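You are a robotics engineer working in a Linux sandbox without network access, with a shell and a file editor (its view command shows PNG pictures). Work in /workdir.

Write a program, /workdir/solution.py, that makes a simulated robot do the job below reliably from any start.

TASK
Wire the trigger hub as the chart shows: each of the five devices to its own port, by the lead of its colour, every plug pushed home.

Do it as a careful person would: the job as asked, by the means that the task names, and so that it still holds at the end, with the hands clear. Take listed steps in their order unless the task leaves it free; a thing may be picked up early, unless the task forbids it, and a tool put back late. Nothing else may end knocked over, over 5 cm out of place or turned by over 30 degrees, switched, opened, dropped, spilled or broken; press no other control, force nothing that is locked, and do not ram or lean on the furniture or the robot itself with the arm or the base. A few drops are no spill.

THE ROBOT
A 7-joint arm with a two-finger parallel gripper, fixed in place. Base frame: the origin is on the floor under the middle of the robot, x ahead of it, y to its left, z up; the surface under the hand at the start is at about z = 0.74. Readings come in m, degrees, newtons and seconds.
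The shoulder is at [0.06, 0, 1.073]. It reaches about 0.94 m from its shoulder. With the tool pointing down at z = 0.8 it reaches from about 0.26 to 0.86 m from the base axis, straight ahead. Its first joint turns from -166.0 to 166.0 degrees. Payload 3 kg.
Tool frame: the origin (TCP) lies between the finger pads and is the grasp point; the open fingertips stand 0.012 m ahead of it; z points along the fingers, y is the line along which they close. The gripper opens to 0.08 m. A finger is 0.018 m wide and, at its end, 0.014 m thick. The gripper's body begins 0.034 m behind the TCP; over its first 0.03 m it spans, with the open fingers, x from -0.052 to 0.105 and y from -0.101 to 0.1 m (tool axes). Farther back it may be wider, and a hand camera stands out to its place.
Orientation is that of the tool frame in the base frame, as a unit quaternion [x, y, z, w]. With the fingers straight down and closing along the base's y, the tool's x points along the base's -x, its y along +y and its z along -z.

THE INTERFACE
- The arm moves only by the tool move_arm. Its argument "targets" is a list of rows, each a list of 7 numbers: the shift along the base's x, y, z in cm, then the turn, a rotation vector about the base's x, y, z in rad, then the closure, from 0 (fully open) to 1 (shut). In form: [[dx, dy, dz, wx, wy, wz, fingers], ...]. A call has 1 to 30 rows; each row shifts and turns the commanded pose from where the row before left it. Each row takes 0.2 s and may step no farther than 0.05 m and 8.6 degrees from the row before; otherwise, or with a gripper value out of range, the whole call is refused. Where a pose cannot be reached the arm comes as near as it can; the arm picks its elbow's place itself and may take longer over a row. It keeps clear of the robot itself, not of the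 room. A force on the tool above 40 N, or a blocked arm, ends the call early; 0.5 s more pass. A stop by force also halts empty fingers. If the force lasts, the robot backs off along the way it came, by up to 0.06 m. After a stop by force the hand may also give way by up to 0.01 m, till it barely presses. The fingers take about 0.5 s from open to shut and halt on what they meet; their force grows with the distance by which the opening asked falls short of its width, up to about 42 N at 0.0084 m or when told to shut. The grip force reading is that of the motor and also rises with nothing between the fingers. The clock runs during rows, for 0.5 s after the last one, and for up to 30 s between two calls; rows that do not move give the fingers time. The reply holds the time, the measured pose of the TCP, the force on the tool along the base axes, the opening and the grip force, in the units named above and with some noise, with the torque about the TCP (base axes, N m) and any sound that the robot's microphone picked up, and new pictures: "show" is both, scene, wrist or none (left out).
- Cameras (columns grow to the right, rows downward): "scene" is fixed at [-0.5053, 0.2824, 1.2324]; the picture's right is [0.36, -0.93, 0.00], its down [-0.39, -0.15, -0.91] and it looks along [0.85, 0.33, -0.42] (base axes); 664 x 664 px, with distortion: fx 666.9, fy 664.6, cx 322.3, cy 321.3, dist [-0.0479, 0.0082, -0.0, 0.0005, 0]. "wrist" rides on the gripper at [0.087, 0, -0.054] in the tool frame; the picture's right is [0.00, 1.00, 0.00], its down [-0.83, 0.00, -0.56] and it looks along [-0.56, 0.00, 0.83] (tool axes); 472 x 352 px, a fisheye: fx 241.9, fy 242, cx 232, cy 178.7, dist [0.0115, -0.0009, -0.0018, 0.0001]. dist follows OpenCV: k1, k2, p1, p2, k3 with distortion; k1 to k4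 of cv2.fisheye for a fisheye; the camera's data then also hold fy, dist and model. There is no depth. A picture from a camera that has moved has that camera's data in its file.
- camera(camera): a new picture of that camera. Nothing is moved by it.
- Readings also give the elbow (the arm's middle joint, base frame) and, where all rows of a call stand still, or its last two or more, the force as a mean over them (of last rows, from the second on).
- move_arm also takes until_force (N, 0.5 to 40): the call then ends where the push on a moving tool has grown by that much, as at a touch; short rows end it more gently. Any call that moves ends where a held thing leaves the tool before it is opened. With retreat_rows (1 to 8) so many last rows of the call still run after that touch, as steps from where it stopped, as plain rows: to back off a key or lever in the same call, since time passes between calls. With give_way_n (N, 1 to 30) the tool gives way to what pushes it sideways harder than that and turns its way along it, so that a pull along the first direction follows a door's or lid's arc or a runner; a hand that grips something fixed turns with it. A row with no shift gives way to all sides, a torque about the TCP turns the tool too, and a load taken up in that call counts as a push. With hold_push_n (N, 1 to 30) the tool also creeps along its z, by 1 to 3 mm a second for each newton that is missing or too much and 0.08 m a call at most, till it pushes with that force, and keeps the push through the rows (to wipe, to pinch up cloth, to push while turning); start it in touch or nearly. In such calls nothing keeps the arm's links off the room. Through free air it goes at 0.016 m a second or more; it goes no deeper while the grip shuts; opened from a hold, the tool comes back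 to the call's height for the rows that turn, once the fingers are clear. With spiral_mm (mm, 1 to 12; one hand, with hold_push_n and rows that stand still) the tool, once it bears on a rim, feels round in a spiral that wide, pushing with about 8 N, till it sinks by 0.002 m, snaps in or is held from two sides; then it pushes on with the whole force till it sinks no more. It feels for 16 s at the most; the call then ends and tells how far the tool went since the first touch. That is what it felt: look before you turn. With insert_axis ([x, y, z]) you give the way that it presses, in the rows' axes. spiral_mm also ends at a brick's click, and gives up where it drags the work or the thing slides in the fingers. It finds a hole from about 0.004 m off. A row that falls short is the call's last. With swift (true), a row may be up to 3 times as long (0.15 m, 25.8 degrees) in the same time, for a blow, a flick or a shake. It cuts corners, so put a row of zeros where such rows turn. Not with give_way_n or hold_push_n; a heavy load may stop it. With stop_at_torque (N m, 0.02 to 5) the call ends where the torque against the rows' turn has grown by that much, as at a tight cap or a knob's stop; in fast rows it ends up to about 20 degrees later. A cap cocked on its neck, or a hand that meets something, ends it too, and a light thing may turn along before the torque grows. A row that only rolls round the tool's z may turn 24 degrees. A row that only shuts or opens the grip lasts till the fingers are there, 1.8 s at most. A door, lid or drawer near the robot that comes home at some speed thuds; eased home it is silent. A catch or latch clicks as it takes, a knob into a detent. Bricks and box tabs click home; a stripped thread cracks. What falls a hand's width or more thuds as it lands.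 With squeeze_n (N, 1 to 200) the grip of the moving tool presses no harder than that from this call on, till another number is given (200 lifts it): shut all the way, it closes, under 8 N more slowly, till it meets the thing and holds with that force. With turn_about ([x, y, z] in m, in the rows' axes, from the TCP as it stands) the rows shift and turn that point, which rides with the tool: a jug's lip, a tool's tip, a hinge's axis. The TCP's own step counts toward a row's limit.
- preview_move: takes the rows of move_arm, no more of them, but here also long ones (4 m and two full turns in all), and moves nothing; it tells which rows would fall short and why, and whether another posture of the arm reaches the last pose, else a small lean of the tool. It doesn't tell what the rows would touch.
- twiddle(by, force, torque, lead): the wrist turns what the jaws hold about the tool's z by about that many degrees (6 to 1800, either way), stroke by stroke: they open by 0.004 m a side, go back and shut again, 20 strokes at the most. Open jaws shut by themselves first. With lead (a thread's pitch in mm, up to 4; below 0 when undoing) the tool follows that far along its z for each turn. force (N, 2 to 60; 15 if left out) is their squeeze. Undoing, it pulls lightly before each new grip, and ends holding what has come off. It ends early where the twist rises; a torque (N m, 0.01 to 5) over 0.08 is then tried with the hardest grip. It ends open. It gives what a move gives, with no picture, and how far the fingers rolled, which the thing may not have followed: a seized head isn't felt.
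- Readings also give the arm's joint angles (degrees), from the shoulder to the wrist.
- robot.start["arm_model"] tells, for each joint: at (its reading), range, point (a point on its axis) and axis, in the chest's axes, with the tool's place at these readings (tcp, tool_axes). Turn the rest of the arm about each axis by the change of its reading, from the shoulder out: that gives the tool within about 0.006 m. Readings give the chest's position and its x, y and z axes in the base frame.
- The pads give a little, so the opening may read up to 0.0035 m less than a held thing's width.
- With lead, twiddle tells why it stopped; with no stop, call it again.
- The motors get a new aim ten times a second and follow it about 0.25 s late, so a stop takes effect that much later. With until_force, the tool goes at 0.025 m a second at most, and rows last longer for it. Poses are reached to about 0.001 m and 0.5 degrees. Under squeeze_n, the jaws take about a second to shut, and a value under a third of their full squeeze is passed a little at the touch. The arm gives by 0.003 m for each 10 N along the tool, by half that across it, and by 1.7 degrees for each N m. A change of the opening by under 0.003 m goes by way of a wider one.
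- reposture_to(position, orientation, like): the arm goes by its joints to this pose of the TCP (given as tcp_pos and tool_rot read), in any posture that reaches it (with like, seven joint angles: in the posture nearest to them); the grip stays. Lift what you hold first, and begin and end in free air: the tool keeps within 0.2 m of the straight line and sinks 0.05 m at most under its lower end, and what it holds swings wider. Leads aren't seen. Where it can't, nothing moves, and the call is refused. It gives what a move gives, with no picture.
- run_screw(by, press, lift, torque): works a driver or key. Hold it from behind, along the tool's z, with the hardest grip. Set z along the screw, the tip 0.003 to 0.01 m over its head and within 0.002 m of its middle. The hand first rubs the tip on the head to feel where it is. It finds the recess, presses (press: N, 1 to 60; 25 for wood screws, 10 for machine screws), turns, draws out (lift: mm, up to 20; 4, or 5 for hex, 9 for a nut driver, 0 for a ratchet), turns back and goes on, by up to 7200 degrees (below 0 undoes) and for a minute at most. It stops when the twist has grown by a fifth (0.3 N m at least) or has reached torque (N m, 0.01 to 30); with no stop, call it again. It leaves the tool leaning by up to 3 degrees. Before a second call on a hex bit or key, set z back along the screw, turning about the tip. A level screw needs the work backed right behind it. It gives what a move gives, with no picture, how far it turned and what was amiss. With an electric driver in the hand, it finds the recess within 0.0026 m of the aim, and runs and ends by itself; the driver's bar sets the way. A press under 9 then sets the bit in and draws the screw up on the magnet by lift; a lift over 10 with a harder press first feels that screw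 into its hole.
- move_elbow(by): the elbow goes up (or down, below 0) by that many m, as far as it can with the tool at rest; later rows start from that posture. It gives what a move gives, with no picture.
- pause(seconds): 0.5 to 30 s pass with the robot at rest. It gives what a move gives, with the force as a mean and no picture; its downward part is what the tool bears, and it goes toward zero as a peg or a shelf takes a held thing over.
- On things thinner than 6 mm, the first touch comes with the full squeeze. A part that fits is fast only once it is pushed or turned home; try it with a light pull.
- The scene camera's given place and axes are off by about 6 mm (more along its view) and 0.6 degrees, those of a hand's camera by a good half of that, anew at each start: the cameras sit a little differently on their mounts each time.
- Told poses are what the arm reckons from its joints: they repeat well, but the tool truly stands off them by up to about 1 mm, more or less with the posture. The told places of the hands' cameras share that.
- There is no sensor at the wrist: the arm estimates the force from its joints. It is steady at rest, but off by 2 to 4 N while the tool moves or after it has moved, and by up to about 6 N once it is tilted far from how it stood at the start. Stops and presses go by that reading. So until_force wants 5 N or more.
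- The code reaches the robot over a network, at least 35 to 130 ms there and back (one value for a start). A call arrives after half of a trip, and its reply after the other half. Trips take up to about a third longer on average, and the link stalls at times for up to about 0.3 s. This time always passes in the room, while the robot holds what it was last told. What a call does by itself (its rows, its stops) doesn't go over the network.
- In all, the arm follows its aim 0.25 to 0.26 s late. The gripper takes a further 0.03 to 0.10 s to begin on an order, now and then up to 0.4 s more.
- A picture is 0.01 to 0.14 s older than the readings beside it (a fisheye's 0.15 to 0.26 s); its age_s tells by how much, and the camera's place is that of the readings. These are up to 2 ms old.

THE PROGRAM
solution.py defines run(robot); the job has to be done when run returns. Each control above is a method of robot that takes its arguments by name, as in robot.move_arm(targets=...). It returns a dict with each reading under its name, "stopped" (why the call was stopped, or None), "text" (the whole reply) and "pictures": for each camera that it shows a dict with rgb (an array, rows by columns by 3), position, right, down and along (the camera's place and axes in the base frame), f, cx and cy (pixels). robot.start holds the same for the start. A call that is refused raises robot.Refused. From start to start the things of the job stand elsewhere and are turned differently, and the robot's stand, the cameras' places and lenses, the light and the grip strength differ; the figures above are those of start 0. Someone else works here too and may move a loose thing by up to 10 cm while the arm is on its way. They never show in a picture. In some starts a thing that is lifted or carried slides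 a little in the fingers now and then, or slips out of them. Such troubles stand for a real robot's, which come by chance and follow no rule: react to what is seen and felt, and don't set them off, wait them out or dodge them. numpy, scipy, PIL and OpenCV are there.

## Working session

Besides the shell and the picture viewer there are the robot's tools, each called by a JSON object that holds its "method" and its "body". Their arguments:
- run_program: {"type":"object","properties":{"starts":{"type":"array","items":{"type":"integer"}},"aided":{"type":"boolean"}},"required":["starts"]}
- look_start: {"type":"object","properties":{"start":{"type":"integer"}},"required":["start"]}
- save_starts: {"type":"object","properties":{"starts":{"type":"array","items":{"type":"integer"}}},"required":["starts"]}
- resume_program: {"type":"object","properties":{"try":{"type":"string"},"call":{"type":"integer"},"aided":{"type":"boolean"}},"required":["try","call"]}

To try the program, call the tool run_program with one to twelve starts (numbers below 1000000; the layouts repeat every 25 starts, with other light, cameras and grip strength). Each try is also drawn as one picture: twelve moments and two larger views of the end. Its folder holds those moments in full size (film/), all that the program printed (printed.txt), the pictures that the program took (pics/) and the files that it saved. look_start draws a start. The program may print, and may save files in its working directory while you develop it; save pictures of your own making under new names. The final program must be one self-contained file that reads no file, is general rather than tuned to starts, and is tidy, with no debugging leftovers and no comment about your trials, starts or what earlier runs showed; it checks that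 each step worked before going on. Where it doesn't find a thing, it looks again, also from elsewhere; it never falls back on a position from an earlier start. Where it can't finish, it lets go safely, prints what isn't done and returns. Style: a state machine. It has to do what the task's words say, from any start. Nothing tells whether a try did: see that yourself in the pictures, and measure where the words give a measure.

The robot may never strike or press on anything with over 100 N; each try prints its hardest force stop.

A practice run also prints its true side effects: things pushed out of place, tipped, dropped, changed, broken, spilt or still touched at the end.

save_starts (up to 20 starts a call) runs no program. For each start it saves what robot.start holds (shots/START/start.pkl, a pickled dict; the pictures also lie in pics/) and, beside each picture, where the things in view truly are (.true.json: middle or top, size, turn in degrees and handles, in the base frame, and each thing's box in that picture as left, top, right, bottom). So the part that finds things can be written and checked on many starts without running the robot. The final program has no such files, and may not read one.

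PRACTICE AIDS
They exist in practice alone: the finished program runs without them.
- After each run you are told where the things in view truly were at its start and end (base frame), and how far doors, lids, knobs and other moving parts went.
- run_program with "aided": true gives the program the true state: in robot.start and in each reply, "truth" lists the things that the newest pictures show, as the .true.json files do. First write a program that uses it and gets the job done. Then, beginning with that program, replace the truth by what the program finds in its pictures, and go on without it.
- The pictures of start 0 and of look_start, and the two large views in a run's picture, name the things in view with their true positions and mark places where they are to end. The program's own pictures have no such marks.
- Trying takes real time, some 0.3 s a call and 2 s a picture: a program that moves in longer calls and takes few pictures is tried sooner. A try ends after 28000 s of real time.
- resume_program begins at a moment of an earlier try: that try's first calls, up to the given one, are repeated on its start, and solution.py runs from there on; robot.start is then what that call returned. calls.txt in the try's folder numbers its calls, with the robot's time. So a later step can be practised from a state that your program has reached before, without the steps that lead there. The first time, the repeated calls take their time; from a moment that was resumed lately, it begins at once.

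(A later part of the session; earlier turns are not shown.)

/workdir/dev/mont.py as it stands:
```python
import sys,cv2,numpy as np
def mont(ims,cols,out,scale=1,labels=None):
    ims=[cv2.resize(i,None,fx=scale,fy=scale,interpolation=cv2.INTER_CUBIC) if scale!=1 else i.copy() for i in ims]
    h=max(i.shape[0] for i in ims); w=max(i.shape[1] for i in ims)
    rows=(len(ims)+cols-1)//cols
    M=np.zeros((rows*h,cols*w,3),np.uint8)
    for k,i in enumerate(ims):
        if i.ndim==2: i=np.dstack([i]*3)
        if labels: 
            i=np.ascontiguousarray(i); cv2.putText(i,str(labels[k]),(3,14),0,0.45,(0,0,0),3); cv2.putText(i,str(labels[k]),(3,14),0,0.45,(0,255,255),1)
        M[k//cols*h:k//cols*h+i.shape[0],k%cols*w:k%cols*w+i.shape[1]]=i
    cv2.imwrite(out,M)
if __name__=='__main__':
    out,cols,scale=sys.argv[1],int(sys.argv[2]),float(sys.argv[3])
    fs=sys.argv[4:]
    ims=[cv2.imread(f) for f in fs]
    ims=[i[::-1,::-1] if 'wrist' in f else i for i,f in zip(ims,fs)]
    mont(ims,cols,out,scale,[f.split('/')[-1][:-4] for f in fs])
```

```bash
cd /workdir; cut -c1-250 runs/008_start1/log.txt | sed -e 's/stopped in row \([0-9]*\): the force on the tool changed.*/STOP \1/' -e 's/ q \[.*//' | grep -v "until_force': 10" | sed -n '2,130p'; python3 dev/mont.py tmp/m.png 4 1 $(ls runs/008_start1/map_*.png | head -28)
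```

```text
[37|50|p18] choose -> relay ('plug', 'green', '0.000', '(-0.266,0.192)', '-83', '(-0.340,0.365)', '0.03')
[39|55|p19]    fit ['LYING'] green m=1.00 d [ 0.  -0.3 -0. ] 0.6 -0.0 err [-1.8  0.4 -0. ] yaw -0 pitch -0.0 tilt 90 ft [0.739, 0.754] | prior 
[45|64|p19]    send {'until_force': 8} (-0.340,0.366) h=0.0142 F [ 0.4 -0.4  0.2] w 0.0116 []
[50|74|p21] choose -> relay ('plug', 'green', '0.000', '(0.066,0.251)', '71', '(0.097,0.365)', '0.02')
[52|78|p22]    fit ['LYING'] green m=0.98 d [ 0.6 -0.7 -0. ] -0.1 -0.0 err [ 0.1 -0.  -0. ] yaw 0 pitch -0.0 tilt 90 ft [0.74, 0.753] | prior 
[59|87|p22]    send {} (0.082,0.311) h=0.0556 F [-0.9  0.2  0.2] w 0.0116 ["out of reach, approached as far as the arm can: row 6 (row 6: the arm would meet the robot's body; short by 0.009 m and 1.0 degrees)"]
[61|90|p22]    send {'until_force': 8} (0.097,0.365) h=0.0147 F [-0.2 -0.4  0.2] w 0.0116 []
[63|93|p22]    send {} (0.097,0.366) h=0.0475 F [-0.3 -0.1  1.1] w 0.0196 ['out of reach, approached as far as the arm can: row 1 (row 1: joint 4 at its end (1 is at the shoulder); short by 0.011 m and 0.0 degrees)']
[65|95|p23]    send {} (0.097,0.366) h=0.0476 F [0.1 0.5 1. ] w 0.0 ['out of reach, approached as far as the arm can: row 1 (row 1: joint 4 at its end (1 is at the shoulder); short by 0.032 m and 0.0 degrees)']
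[66|96|p24]    fit ['LYING'] red m=1.00 d [-5.7  4.3 -0. ] 0.7 -0.0 err [-0.7 -0.2 -0. ] yaw -3 pitch -0.0 tilt 90 ft [0.739, 0.754] | prior 
[66|96|p24]    fit ['LYING'] red m=0.98 d [-12.4  -7.6   0. ] 19.5 0.0 err [ 0.7 -0.5  0. ] yaw -4 pitch 0.0 tilt 90 ft [0.739, 0.754] | prior 
[66|96|p24]    fit ['LYING'] green m=1.00 d [-1.1  0.3 -0. ] 0.5 -0.0 err [-0.  -1.1 -0. ] yaw 1 pitch -0.0 tilt 90 ft [0.74, 0.753] | prior 
[67|97|p24]    send {} (0.097,0.366) h=0.0476 F [-0.2  0.3  1.2] w 0.0 ['out of reach, approached as far as the arm can: row 1 (row 1: joint 4 at its end (1 is at the shoulder); short by 0.032 m and 0.0 degrees)']
[68|98|p25]    fit ['LYING'] red m=1.00 d [-5.7  4.3 -0. ] 0.7 -0.0 err [-0.7 -0.2 -0. ] yaw -3 pitch -0.0 tilt 90 ft [0.739, 0.754] | prior 
[68|98|p25]    fit ['LYING'] red m=0.98 d [-12.4  -7.6   0. ] 19.5 0.0 err [ 0.7 -0.5  0. ] yaw -4 pitch 0.0 tilt 90 ft [0.739, 0.754] | prior 
[68|98|p25]    fit ['LYING'] green m=1.00 d [-1.1  0.3 -0. ] 0.5 -0.0 err [-0.  -1.1 -0. ] yaw 1 pitch -0.0 tilt 90 ft [0.74, 0.753] | prior 
[69|99|p25]    send {} (0.097,0.366) h=0.0476 F [-0.4 -0.   1. ] w 0.0 ['out of reach, approached as far as the arm can: row 1 (row 1: joint 4 at its end (1 is at the shoulder); short by 0.032 m and 0.0 degrees)']
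[70|99|p26]    fit ['LYING'] red m=1.00 d [-5.7  4.3 -0. ] 0.7 -0.0 err [-0.7 -0.2 -0. ] yaw -3 pitch -0.0 tilt 90 ft [0.739, 0.754] | prior 
[70|99|p26]    fit ['LYING'] red m=0.98 d [-12.4  -7.6   0. ] 19.5 0.0 err [ 0.7 -0.5  0. ] yaw -4 pitch 0.0 tilt 90 ft [0.739, 0.754] | prior 
[70|99|p26]    fit ['LYING'] green m=1.00 d [-1.1  0.3 -0. ] 0.5 -0.0 err [-0.  -1.1 -0. ] yaw 1 pitch -0.0 tilt 90 ft [0.74, 0.753] | prior 
[71|100|p26]    send {} (0.097,0.366) h=0.0476 F [-0.4  0.3  1.3] w 0.0 ['out of reach, approached as far as the arm can: row 1 (row 1: joint 4 at its end (1 is at the shoulder); short by 0.032 m and 0.0 degrees)']
[72|101|p27]    fit ['LYING'] red m=1.00 d [-5.7  4.3 -0. ] 0.7 -0.0 err [-0.7 -0.2 -0. ] yaw -3 pitch -0.0 tilt 90 ft [0.739, 0.754] | prior 
[72|101|p27]    fit ['LYING'] red m=0.98 d [-12.4  -7.6   0. ] 19.5 0.0 err [ 0.7 -0.5  0. ] yaw -4 pitch 0.0 tilt 90 ft [0.739, 0.754] | prior 
[72|101|p27]    fit ['LYING'] green m=1.00 d [-1.1  0.3 -0. ] 0.5 -0.0 err [-0.  -1.1 -0. ] yaw 1 pitch -0.0 tilt 90 ft [0.74, 0.753] | prior 
[73|102|p27]    send {} (0.097,0.366) h=0.0476 F [-0.7 -0.1  1. ] w 0.0 ['out of reach, approached as far as the arm can: row 1 (row 1: joint 4 at its end (1 is at the shoulder); short by 0.032 m and 0.0 degrees)']
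[75|104|p28]    send {} (0.097,0.366) h=0.0476 F [-0.5 -0.1  1.1] w 0.0 ['out of reach, approached as far as the arm can: row 1 (row 1: joint 4 at its end (1 is at the shoulder); short by 0.032 m and 0.0 degrees)']
[77|105|p29]    send {} (0.097,0.366) h=0.0476 F [-0.5  0.1  0.9] w 0.0 ['out of reach, approached as far as the arm can: row 1 (row 1: joint 4 at its end (1 is at the shoulder); short by 0.032 m and 0.0 degrees)']
[79|107|p30]    send {} (0.097,0.366) h=0.0476 F [-0.6 -0.2  1. ] w 0.0 ['out of reach, approached as far as the arm can: row 1 (row 1: joint 4 at its end (1 is at the shoulder); short by 0.032 m and 0.0 degrees)']
[81|108|p31]    send {} (0.097,0.366) h=0.0476 F [ 0.1 -0.1  1. ] w 0.0 ['out of reach, approached as far as the arm can: row 1 (row 1: joint 4 at its end (1 is at the shoulder); short by 0.032 m and 0.0 degrees)']
[83|110|p32]    send {} (0.097,0.366) h=0.0476 F [-0.1 -0.2  1.1] w 0.0 ['out of reach, approached as far as the arm can: row 1 (row 1: joint 4 at its end (1 is at the shoulder); short by 0.032 m and 0.0 degrees)']
[84|111|p33] inspect [('the yellow port of the device', False, 0.0), ('the yellow port of the hub', False, 0.0), ('the green port of the device', False, 0.0), ('the green port of the hub', False, 0.0), ('the blue port of the hub', False, 0.0), ('the 
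[84|111|p33] choose -> relay ('plug', 'red', '0.000', '(0.308,0.191)', '90', '(-0.110,0.325)', '0.03')
[85|112|p33]    send {} (0.097,0.366) h=0.0476 F [0.1 0.2 1.1] w 0.0 ['out of reach, approached as far as the arm can: row 1 (row 1: joint 4 at its end (1 is at the shoulder); short by 0.032 m and 0.0 degrees)']
[86|112|p34]    fit ['LYING'] red m=0.96 d [-1.4  0.3  0. ] 2.2 0.0 err [-0.7 -0.1  0. ] yaw -2 pitch 0.0 tilt 90 ft [0.739, 0.754] | prior 
[93|128|p34]    send {'until_force': 8} (-0.110,0.325) h=0.0154 F [-0.1  0.5  0.9] w 0.0119 []
[98|137|p36] choose -> relay ('plug', 'red', '0.000', '(-0.080,0.355)', '108', '(0.310,0.325)', '0.16')
[100|143|p37]    fit ['LYING'] red m=0.98 d [ 2.2 -0.2 -0. ] -0.1 -0.0 err [-0.4 -0.5 -0. ] yaw 0 pitch -0.0 tilt 90 ft [0.739, 0.754] | prior 
[104|150|p37]    send {} (0.007,0.350) h=0.0551 F [-0.7  0.1  0.9] w 0.0116 ["out of reach, approached as far as the arm can: row 7 (row 7: the arm would meet the robot's body; short by 0.012 m and 1.0 degrees)"]
[106|156|p37]    send {'until_force': 8} (0.310,0.324) h=0.0172 F [-0.3 -0.1  0.3] w 0.0116 []
[111|165|p39] choose -> relay ('plug', 'red', '0.000', '(-0.106,0.234)', '-73', '(-0.126,0.325)', '0.03')
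[113|170|p40]    fit ['LYING'] red m=1.00 d [ 0.1 -1.  -0. ] -0.7 -0.0 err [-1.1 -0.4 -0. ] yaw -1 pitch -0.0 tilt 90 ft [0.74, 0.753] | prior 
[122|181|p40]    send {'until_force': 8} (-0.126,0.325) h=0.0150 F [0.9 0.  0.6] w 0.0119 []
[127|191|p42] choose -> relay ('plug', 'purple', '0.000', '(0.138,0.145)', '95', '(0.080,0.285)', '0.42')
[129|196|p43]    fit ['LYING'] purple m=0.87 d [-0.1 -0.8 -0. ] -0.4 -0.0 err [-1.  -0.5 -0. ] yaw -1 pitch -0.0 tilt 90 ft [0.74, 0.753] | prior 
[137|207|p43]    send {'until_force': 8} (0.080,0.285) h=0.0148 F [-1.1 -0.2  0.1] w 0.0162 []
[142|216|p45] choose -> sweep ('sweep', 'purple', '0.000', '(-0.286,0.089)', '0', '(-0.286,0.135)', '1.00')
[144|220|p46]    fit ['LYING'] purple m=0.96 d [-0.4 -0.5 -0. ] -1.3 0.0 err [-1.   0.2 -0. ] yaw -0 pitch -0.0 tilt 90 ft [0.74, 0.753] | prior 
[148|225|p46]    send {'until_force': 8} (-0.285,0.094) h=0.0278 F [ 3.3 -0.2  4.3] w 0.0 ["STOP 6
[148|225|p46] sweep RAISED Setback('the fingers came down on something')
[154|234|p48] choose -> relay ('cord', 'purple', '0.038', '(-0.249,0.114)', '-78', '(-0.313,0.285)', '1.21')
[156|238|p49]    fit ['LYING'] purple m=0.93 d [-0.9 -0.7 -0. ] -1.7 -0.0 err [-2.1 -0.2 -0. ] yaw -1 pitch -0.0 tilt 90 ft [0.74, 0.753] | prior 
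[163|249|p49]    send {'until_force': 8} (-0.314,0.285) h=0.0142 F [0.2 0.4 0.4] w 0.0024 []
[168|258|p51] choose -> sweep ('sweep', 'blue', '0.000', '(0.277,0.048)', '0', '(0.277,0.135)', '1.00')
[170|262|p52]    fit ['LYING'] blue m=0.98 d [ 0.4  0.2 -0. ] 0.7 0.0 err [-0.2 -0.  -0. ] yaw -1 pitch -0.0 tilt 90 ft [0.74, 0.753] | prior 
[176|268|p52]    send {'until_force': 8} (0.278,0.051) h=0.0282 F [ 1.5 -0.6  4.6] w 0.0 ["STOP 6
[176|268|p52] sweep RAISED Setback('the fingers came down on something')
[182|278|p54] choose -> sweep ('sweep', 'blue', '0.000', '(-0.151,0.064)', '0', '(-0.151,0.135)', '1.40')
[184|281|p55]    fit ['LYING'] blue m=0.96 d [-0.5 -0.3 -0. ] -1.5 -0.0 err [-0.6  0.8 -0. ] yaw -1 pitch -0.0 tilt 90 ft [0.74, 0.753] | prior 
[188|287|p55]    send {'until_force': 8} (-0.151,0.069) h=0.0279 F [ 0.8 -0.1  3.2] w 0.0 ["STOP 5
[188|287|p55] sweep RAISED Setback('the fingers came down on something')
[194|296|p57] choose -> sweep ('sweep', 'blue', '0.030', '(0.247,0.050)', '0', '(0.247,0.135)', '1.66')
[196|300|p58]    fit ['LYING'] blue m=0.98 d [ 0.  -0.4 -0. ] 2.8 -0.0 err [-0.8 -0.2 -0. ] yaw 0 pitch -0.0 tilt 90 ft [0.74, 0.753] | prior 
[202|307|p58]    send {'until_force': 8} (0.246,0.049) h=0.0158 F [ 1.7 -0.6  2.5] w 0.0 []
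[208|319|p60] choose -> relay ('plug', 'blue', '0.000', '(0.278,0.145)', '95', '(0.310,0.245)', '0.01')
[210|324|p61]    fit ['LYING'] blue m=0.83 d [-0. -0. -0.] 2.3 -0.0 err [-1.5 -0.9 -0. ] yaw 0 pitch -0.0 tilt 90 ft [0.74, 0.753] | prior 
[216|333|p61]    send {'until_force': 8} (0.309,0.245) h=0.0154 F [-0.3 -0.5  1.2] w 0.0163 []
[221|342|p63] choose -> sweep ('sweep', 'blue', '0.000', '(-0.082,0.066)', '0', '(-0.082,0.135)', '1.00')
[223|346|p64]    fit ['LYING'] blue m=0.91 d [-1.2 -0.5 -0. ] 0.8 -0.0 err [-2.   0.7 -0. ] yaw -0 pitch -0.0 tilt 90 ft [0.74, 0.753] | prior 
[227|351|p64]    send {'until_force': 8} (-0.082,0.071) h=0.0280 F [0.8 0.7 2.9] w 0.0 ["STOP 5
[227|351|p64] sweep RAISED Setback('the fingers came down on something')
[233|360|p66] choose -> relay ('cord', 'blue', '0.046', '(-0.044,0.108)', '121', '(-0.079,0.245)', '1.29')
[235|365|p67]    fit ['LYING'] blue m=0.84 d [-3.3  1.3 -0. ] -1.7 -0.0 err [-3.4  1.9 -0. ] yaw -0 pitch -0.0 tilt 90 ft [0.74, 0.753] | prior 
[244|377|p67]    send {'until_force': 8} (-0.079,0.245) h=0.0136 F [-0.2  0.5  0.8] w 0.0026 []
[249|386|p69] choose -> sweep ('sweep', 'yellow', '0.000', '(0.153,0.027)', '0', '(0.153,0.135)', '1.00')
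[251|390|p70]    fit ['LYING'] yellow m=1.00 d [0.3 0.7 0. ] 1.6 -0.0 err [-0.4  0.6 -0. ] yaw 1 pitch -0.0 tilt 90 ft [0.74, 0.753] | prior 
[254|394|p70]    send {'until_force': 8} (0.153,0.026) h=0.0158 F [ 1.6 -0.1  1.8] w 0.0 []
[260|405|p72] choose -> relay ('plug', 'yellow', '0.000', '(0.126,0.132)', '133', '(0.194,0.165)', '0.03')
[262|411|p73]    fit ['LYING'] yellow m=1.00 d [ 1.3 -1.2 -0. ] 0.4 -0.0 err [-0.7 -1.7 -0. ] yaw 0 pitch -0.0 tilt 90 ft [0.739, 0.754] | prior 
[271|423|p73]    send {'until_force': 8} (0.194,0.165) h=0.0144 F [-0.1 -0.1  1.7] w 0.0116 []
[276|433|p75] choose -> sweep ('sweep', 'yellow', '0.000', '(-0.207,0.025)', '0', '(-0.207,0.135)', '1.00')
[278|436|p76]    fit ['LYING'] yellow m=1.00 d [ 2.5  0.2 -0. ] 1.9 -0.0 err [-1.5  0.1 -0. ] yaw -0 pitch -0.0 tilt 90 ft [0.74, 0.753] | prior 
[282|441|p76]    send {'until_force': 8} (-0.209,0.023) h=0.0172 F [1.2 0.2 1.7] w 0.0 []
[288|452|p78] choose -> relay ('plug', 'yellow', '0.000', '(-0.225,0.149)', '76', '(-0.240,0.165)', '0.03')
[290|456|p79]    fit ['LYING'] yellow m=0.96 d [-0.7  0.3 -0. ] -0.1 0.0 err [-2.2  1.  -0. ] yaw 1 pitch 0.0 tilt 90 ft [0.74, 0.753] | prior 
[296|465|p79]    send {'until_force': 8} (-0.240,0.165) h=0.0147 F [-0.9  0.5  1.4] w 0.0117 []
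[301|474|p81] choose -> pick ('wire', 'yellow', '0.000', '(-0.235,0.166)', '-91', None, '-2.00')
[303|479|p82]    fit ['LYING'] yellow m=1.00 d [-0.2 -0.1 -0. ] -1.2 -0.0 err [-1.6  0.4 -0. ] yaw -1 pitch -0.0 tilt 90 ft [0.74, 0.753] | prior 
[305|482|p83]    fit ['RESTING'] yellow m=1.00 d [ 1.  -0.2 -0.9] 0.1 -1.4 err [-0.6  0.2 -0.9] yaw -1 pitch -1.4 tilt 90 ft [0.74, 0.753] | prior 
[310|488|p84]    fit ['HELD'] yellow m=0.95 d [-0.9 -0.9 -0.4] 0.1 -0.5 err [-1.4 -0.5 -0.4] yaw 0 pitch -0.5 tilt 90 ft [0.74, 0.753] | prior err [-0.6  0.4 -0. ] yaw 0 pitch 0.0 tilt 90 ft [0.74, 0.753]
[312|493|p85]    fit ['HELD'] yellow m=0.88 d [-0.9 -1.1 -0.1] 0.1 -1.4 err [-0.8  0.2 -0.3] yaw -0 pitch -0.7 tilt 91 ft [0.785, 0.799] | prior err [ 0.   1.3 -0.2] yaw -1 pitch 0.7 tilt 91 ft [0.785, 0.799]
[318|503|p85]    send {'until_force': 18} (-0.170,0.020) h=0.0412 F [ 5.5 14.6  4.2] w 0.0116 ['heard: snap']
[318|503|p85] insert the yellow port of the device snap True gap -1.6
[323|509|p86]    fit ['SEATED'] yellow m=0.76 d [0.5 0.3 0. ] -0.0 -0.0 err [-0.3 -0.  -0.4] yaw -0 pitch -0.0 tilt 90 ft [0.765, 0.779] | prior 
[323|509|p86]    fit ['SEATED'] yellow m=0.72 d [6.4 0.2 0. ] -0.0 -0.0 err [-0.9 -0.1 -0.4] yaw -0 pitch -0.0 tilt 90 ft [0.765, 0.779] | prior 
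[323|509|p86]    fit ['SEATED'] yellow m=0.68 d [12.6  0.2  0. ] -0.0 -0.0 err [-1.2 -0.1 -0.4] yaw -0 pitch -0.0 tilt 90 ft [0.765, 0.779] | prior 
[323|509|p86] inspect [('the yellow port of the device', True, 0.0)]
[329|520|p89]    fit ['SEATED'] yellow m=0.88 d [1.6 0.3 0. ] -0.0 -0.0 err [ 0.8  0.  -0.4] yaw -0 pitch -0.0 tilt 90 ft [0.765, 0.779] | prior 
[329|520|p89]    fit ['SEATED'] yellow m=0.83 d [7.6 0.3 0. ] -0.0 -0.0 err [ 0.3 -0.  -0.4] yaw -0 pitch -0.0 tilt 90 ft [0.765, 0.779] | prior 
[329|520|p89]    fit ['SEATED'] yellow m=0.88 d [13.6  0.3  0. ] -0.0 -0.0 err [-0.2 -0.1 -0.4] yaw -0 pitch -0.0 tilt 90 ft [0.765, 0.779] | prior 
[331|523|p90] inspect [('the yellow port of the device', True, 0.0), ('the yellow port of the hub', False, 0.0)]
[331|523|p90] choose -> relay ('cord', 'yellow', '0.078', '(-0.180,0.078)', '-25', '(0.124,0.134)', '1.60')
[333|526|p91]    fit ['LYING'] yellow m=0.23 d [-4.4 24.2 -0. ] 32.8 0.0 err [ 10.5 -10.4 -25.5] yaw 13 pitch 0.0 tilt 90 ft [0.765, 0.779] | prior 
[333|526|p91] relay RAISED Setback('the yellow plug is not where it was')
[340|538|p94]    fit ['SEATED'] yellow m=0.79 d [1.5 0.3 0. ] -0.0 -0.0 err [ 0.7 -0.1 -0.4] yaw -0 pitch -0.0 tilt 90 ft [0.765, 0.779] | prior 
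[340|538|p94]    fit ['SEATED'] yellow m=0.79 d [7.6 0.2 0. ] -0.0 -0.0 err [ 0.3 -0.1 -0.4] yaw -0 pitch -0.0 tilt 90 ft [0.765, 0.779] | prior 
[340|538|p94]    fit ['SEATED'] yellow m=0.79 d [13.5  0.2  0. ] -0.0 -0.0 err [-0.3 -0.2 -0.4] yaw -0 pitch -0.0 tilt 90 ft [0.765, 0.779] | prior 
[342|541|p95] inspect [('the yellow port of the device', True, 0.0), ('the yellow port of the hub', False, 0.0)]
[342|541|p95] choose -> relay ('cord', 'yellow', '0.094', '(-0.171,0.092)', '-28', '(0.108,0.130)', '1.76')
[344|545|p96]    fit ['LYING'] yellow m=0.23 d [-32.1  15.6  -0. ] 1.3 -0.0 err [-12.7 -12.1 -25.5] yaw -21 pitch -0.0 tilt 90 ft [0.765, 0.779] | prior 
[344|545|p96] relay RAISED Setback('the yellow plug is not where it was')
[351|556|p99]    fit ['SEATED'] yellow m=0.83 d [1.8 0.  0. ] -0.0 -0.0 err [ 1.  -0.3 -0.4] yaw -0 pitch -0.0 tilt 90 ft [0.765, 0.779] | prior 
[351|556|p99]    fit ['SEATED'] yellow m=0.83 d [ 7.8 -0.   0. ] -0.0 -0.0 err [ 0.5 -0.4 -0.4] yaw -0 pitch -0.0 tilt 90 ft [0.765, 0.779] | prior 
[351|556|p99]    fit ['SEATED'] yellow m=0.83 d [13.4 -0.1  0. ] -0.0 -0.0 err [-0.4 -0.4 -0.4] yaw -0 pitch -0.0 tilt 90 ft [0.765, 0.779] | prior 
[353|559|p100] inspect [('the yellow port of the device', True, 0.0), ('the yellow port of the hub', False, 0.0)]
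[353|559|p100] choose -> relay ('cord', 'yellow', '0.126', '(-0.131,0.096)', '-43', '(0.077,0.123)', '2.08')
[355|562|p101]    fit ['LYING'] yellow m=0.35 d [-16.    1.2  -0. ] -8.7 -0.0 err [  7.7 -26.2 -25.5] yaw -29 pitch -0.0 tilt 90 ft [0.765, 0.779] | prior 
[355|562|p101] relay RAISED Setback('the yellow plug is not where it was')
[360|570|p103] choose -> relay ('plug', 'blue', '0.000', '(-0.130,0.247)', '90', '(-0.120,0.220)', '0.30')
[362|575|p104]    fit ['LYING'] blue m=0.71 d [-2.2  0.5 -0. ] -1.3 0.0 err [-3.2  1.5 -0. ] yaw 0 pitch 0.0 tilt 90 ft [0.74, 0.753] | prior 
[371|586|p104]    send {'until_force': 8} (-0.120,0.220) h=0.0158 F [0.2 1.3 1.9] w 0.0162 []
[376|596|p106] choose -> pick ('wire', 'blue', '0.000', '(-0.115,0.220)', '-87', None, '-2.00')
[378|600|p107]    fit ['LYING'] blue m=0.89 d [-0.7 -1.2 -0. ] 0.2 -0.0 err [-2.6 -0.5 -1. ] yaw -1 pitch -0.0 tilt 92 ft [0.74, 0.755] | prior 
[380|604|p108]    fit ['RESTING'] blue m=0.90 d [ 0.3 -0.4  0.2] 0.7 -2.0 err [-2.2 -0.8 -0.9] yaw -0 pitch -2.0 tilt 92 ft [0.74, 0.755] | prior 
[387|611|p109]    fit ['HELD'] blue m=1.00 d [-0.2 -1.2  0.1] 0.1 -1.6 err [-2.4 -0.2 -1. ] yaw -0 pitch -1.6 tilt 91 ft [0.74, 0.755] | prior err [-2.2  1.  -1. ] yaw -0 pitch 0.0 tilt 91 ft [0.74, 0.755]
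[389|615|p110]    fit ['HELD'] blue m=1.00 d [-0.1  0.1  0.1] -0.1 -0.2 err [-1.3  0.7 -0.4] yaw 0 pitch -0.1 tilt 92 ft [0.787, 0.801] | prior err [-1.2  0.5 -0.6] yaw 1 pitch 0.2 tilt 92 ft [0.787, 0.801]
[395|623|p110]    send {'until_force': 18} (0.041,0.034) h=0.0407 F [-0.5  4.2  1.6] w 0.0163 ["STOP 10
[396|628|p110]    send {'hold_push_n': 18, 'spiral_mm': 4} (0.043,0.021) h=0.0409 F [0.4 3.2 1.3] w 0.0163 ['the tool went since the first touch: [0.0128, 0.0018, 0.0002]', 'heard: snap', 'stopped in row 5: it sank and bears again, or is held from tw
[396|628|p110] insert the blue port of the hub snap True gap 0.3
[401|635|p111]    fit ['SEATED'] blue m=0.73 d [0.9 1.2 0. ] -0.1 0.0 err [ 0.7  1.2 -0.5] yaw -0 pitch 0.0 tilt 90 ft [0.765, 0.779] | prior 
```

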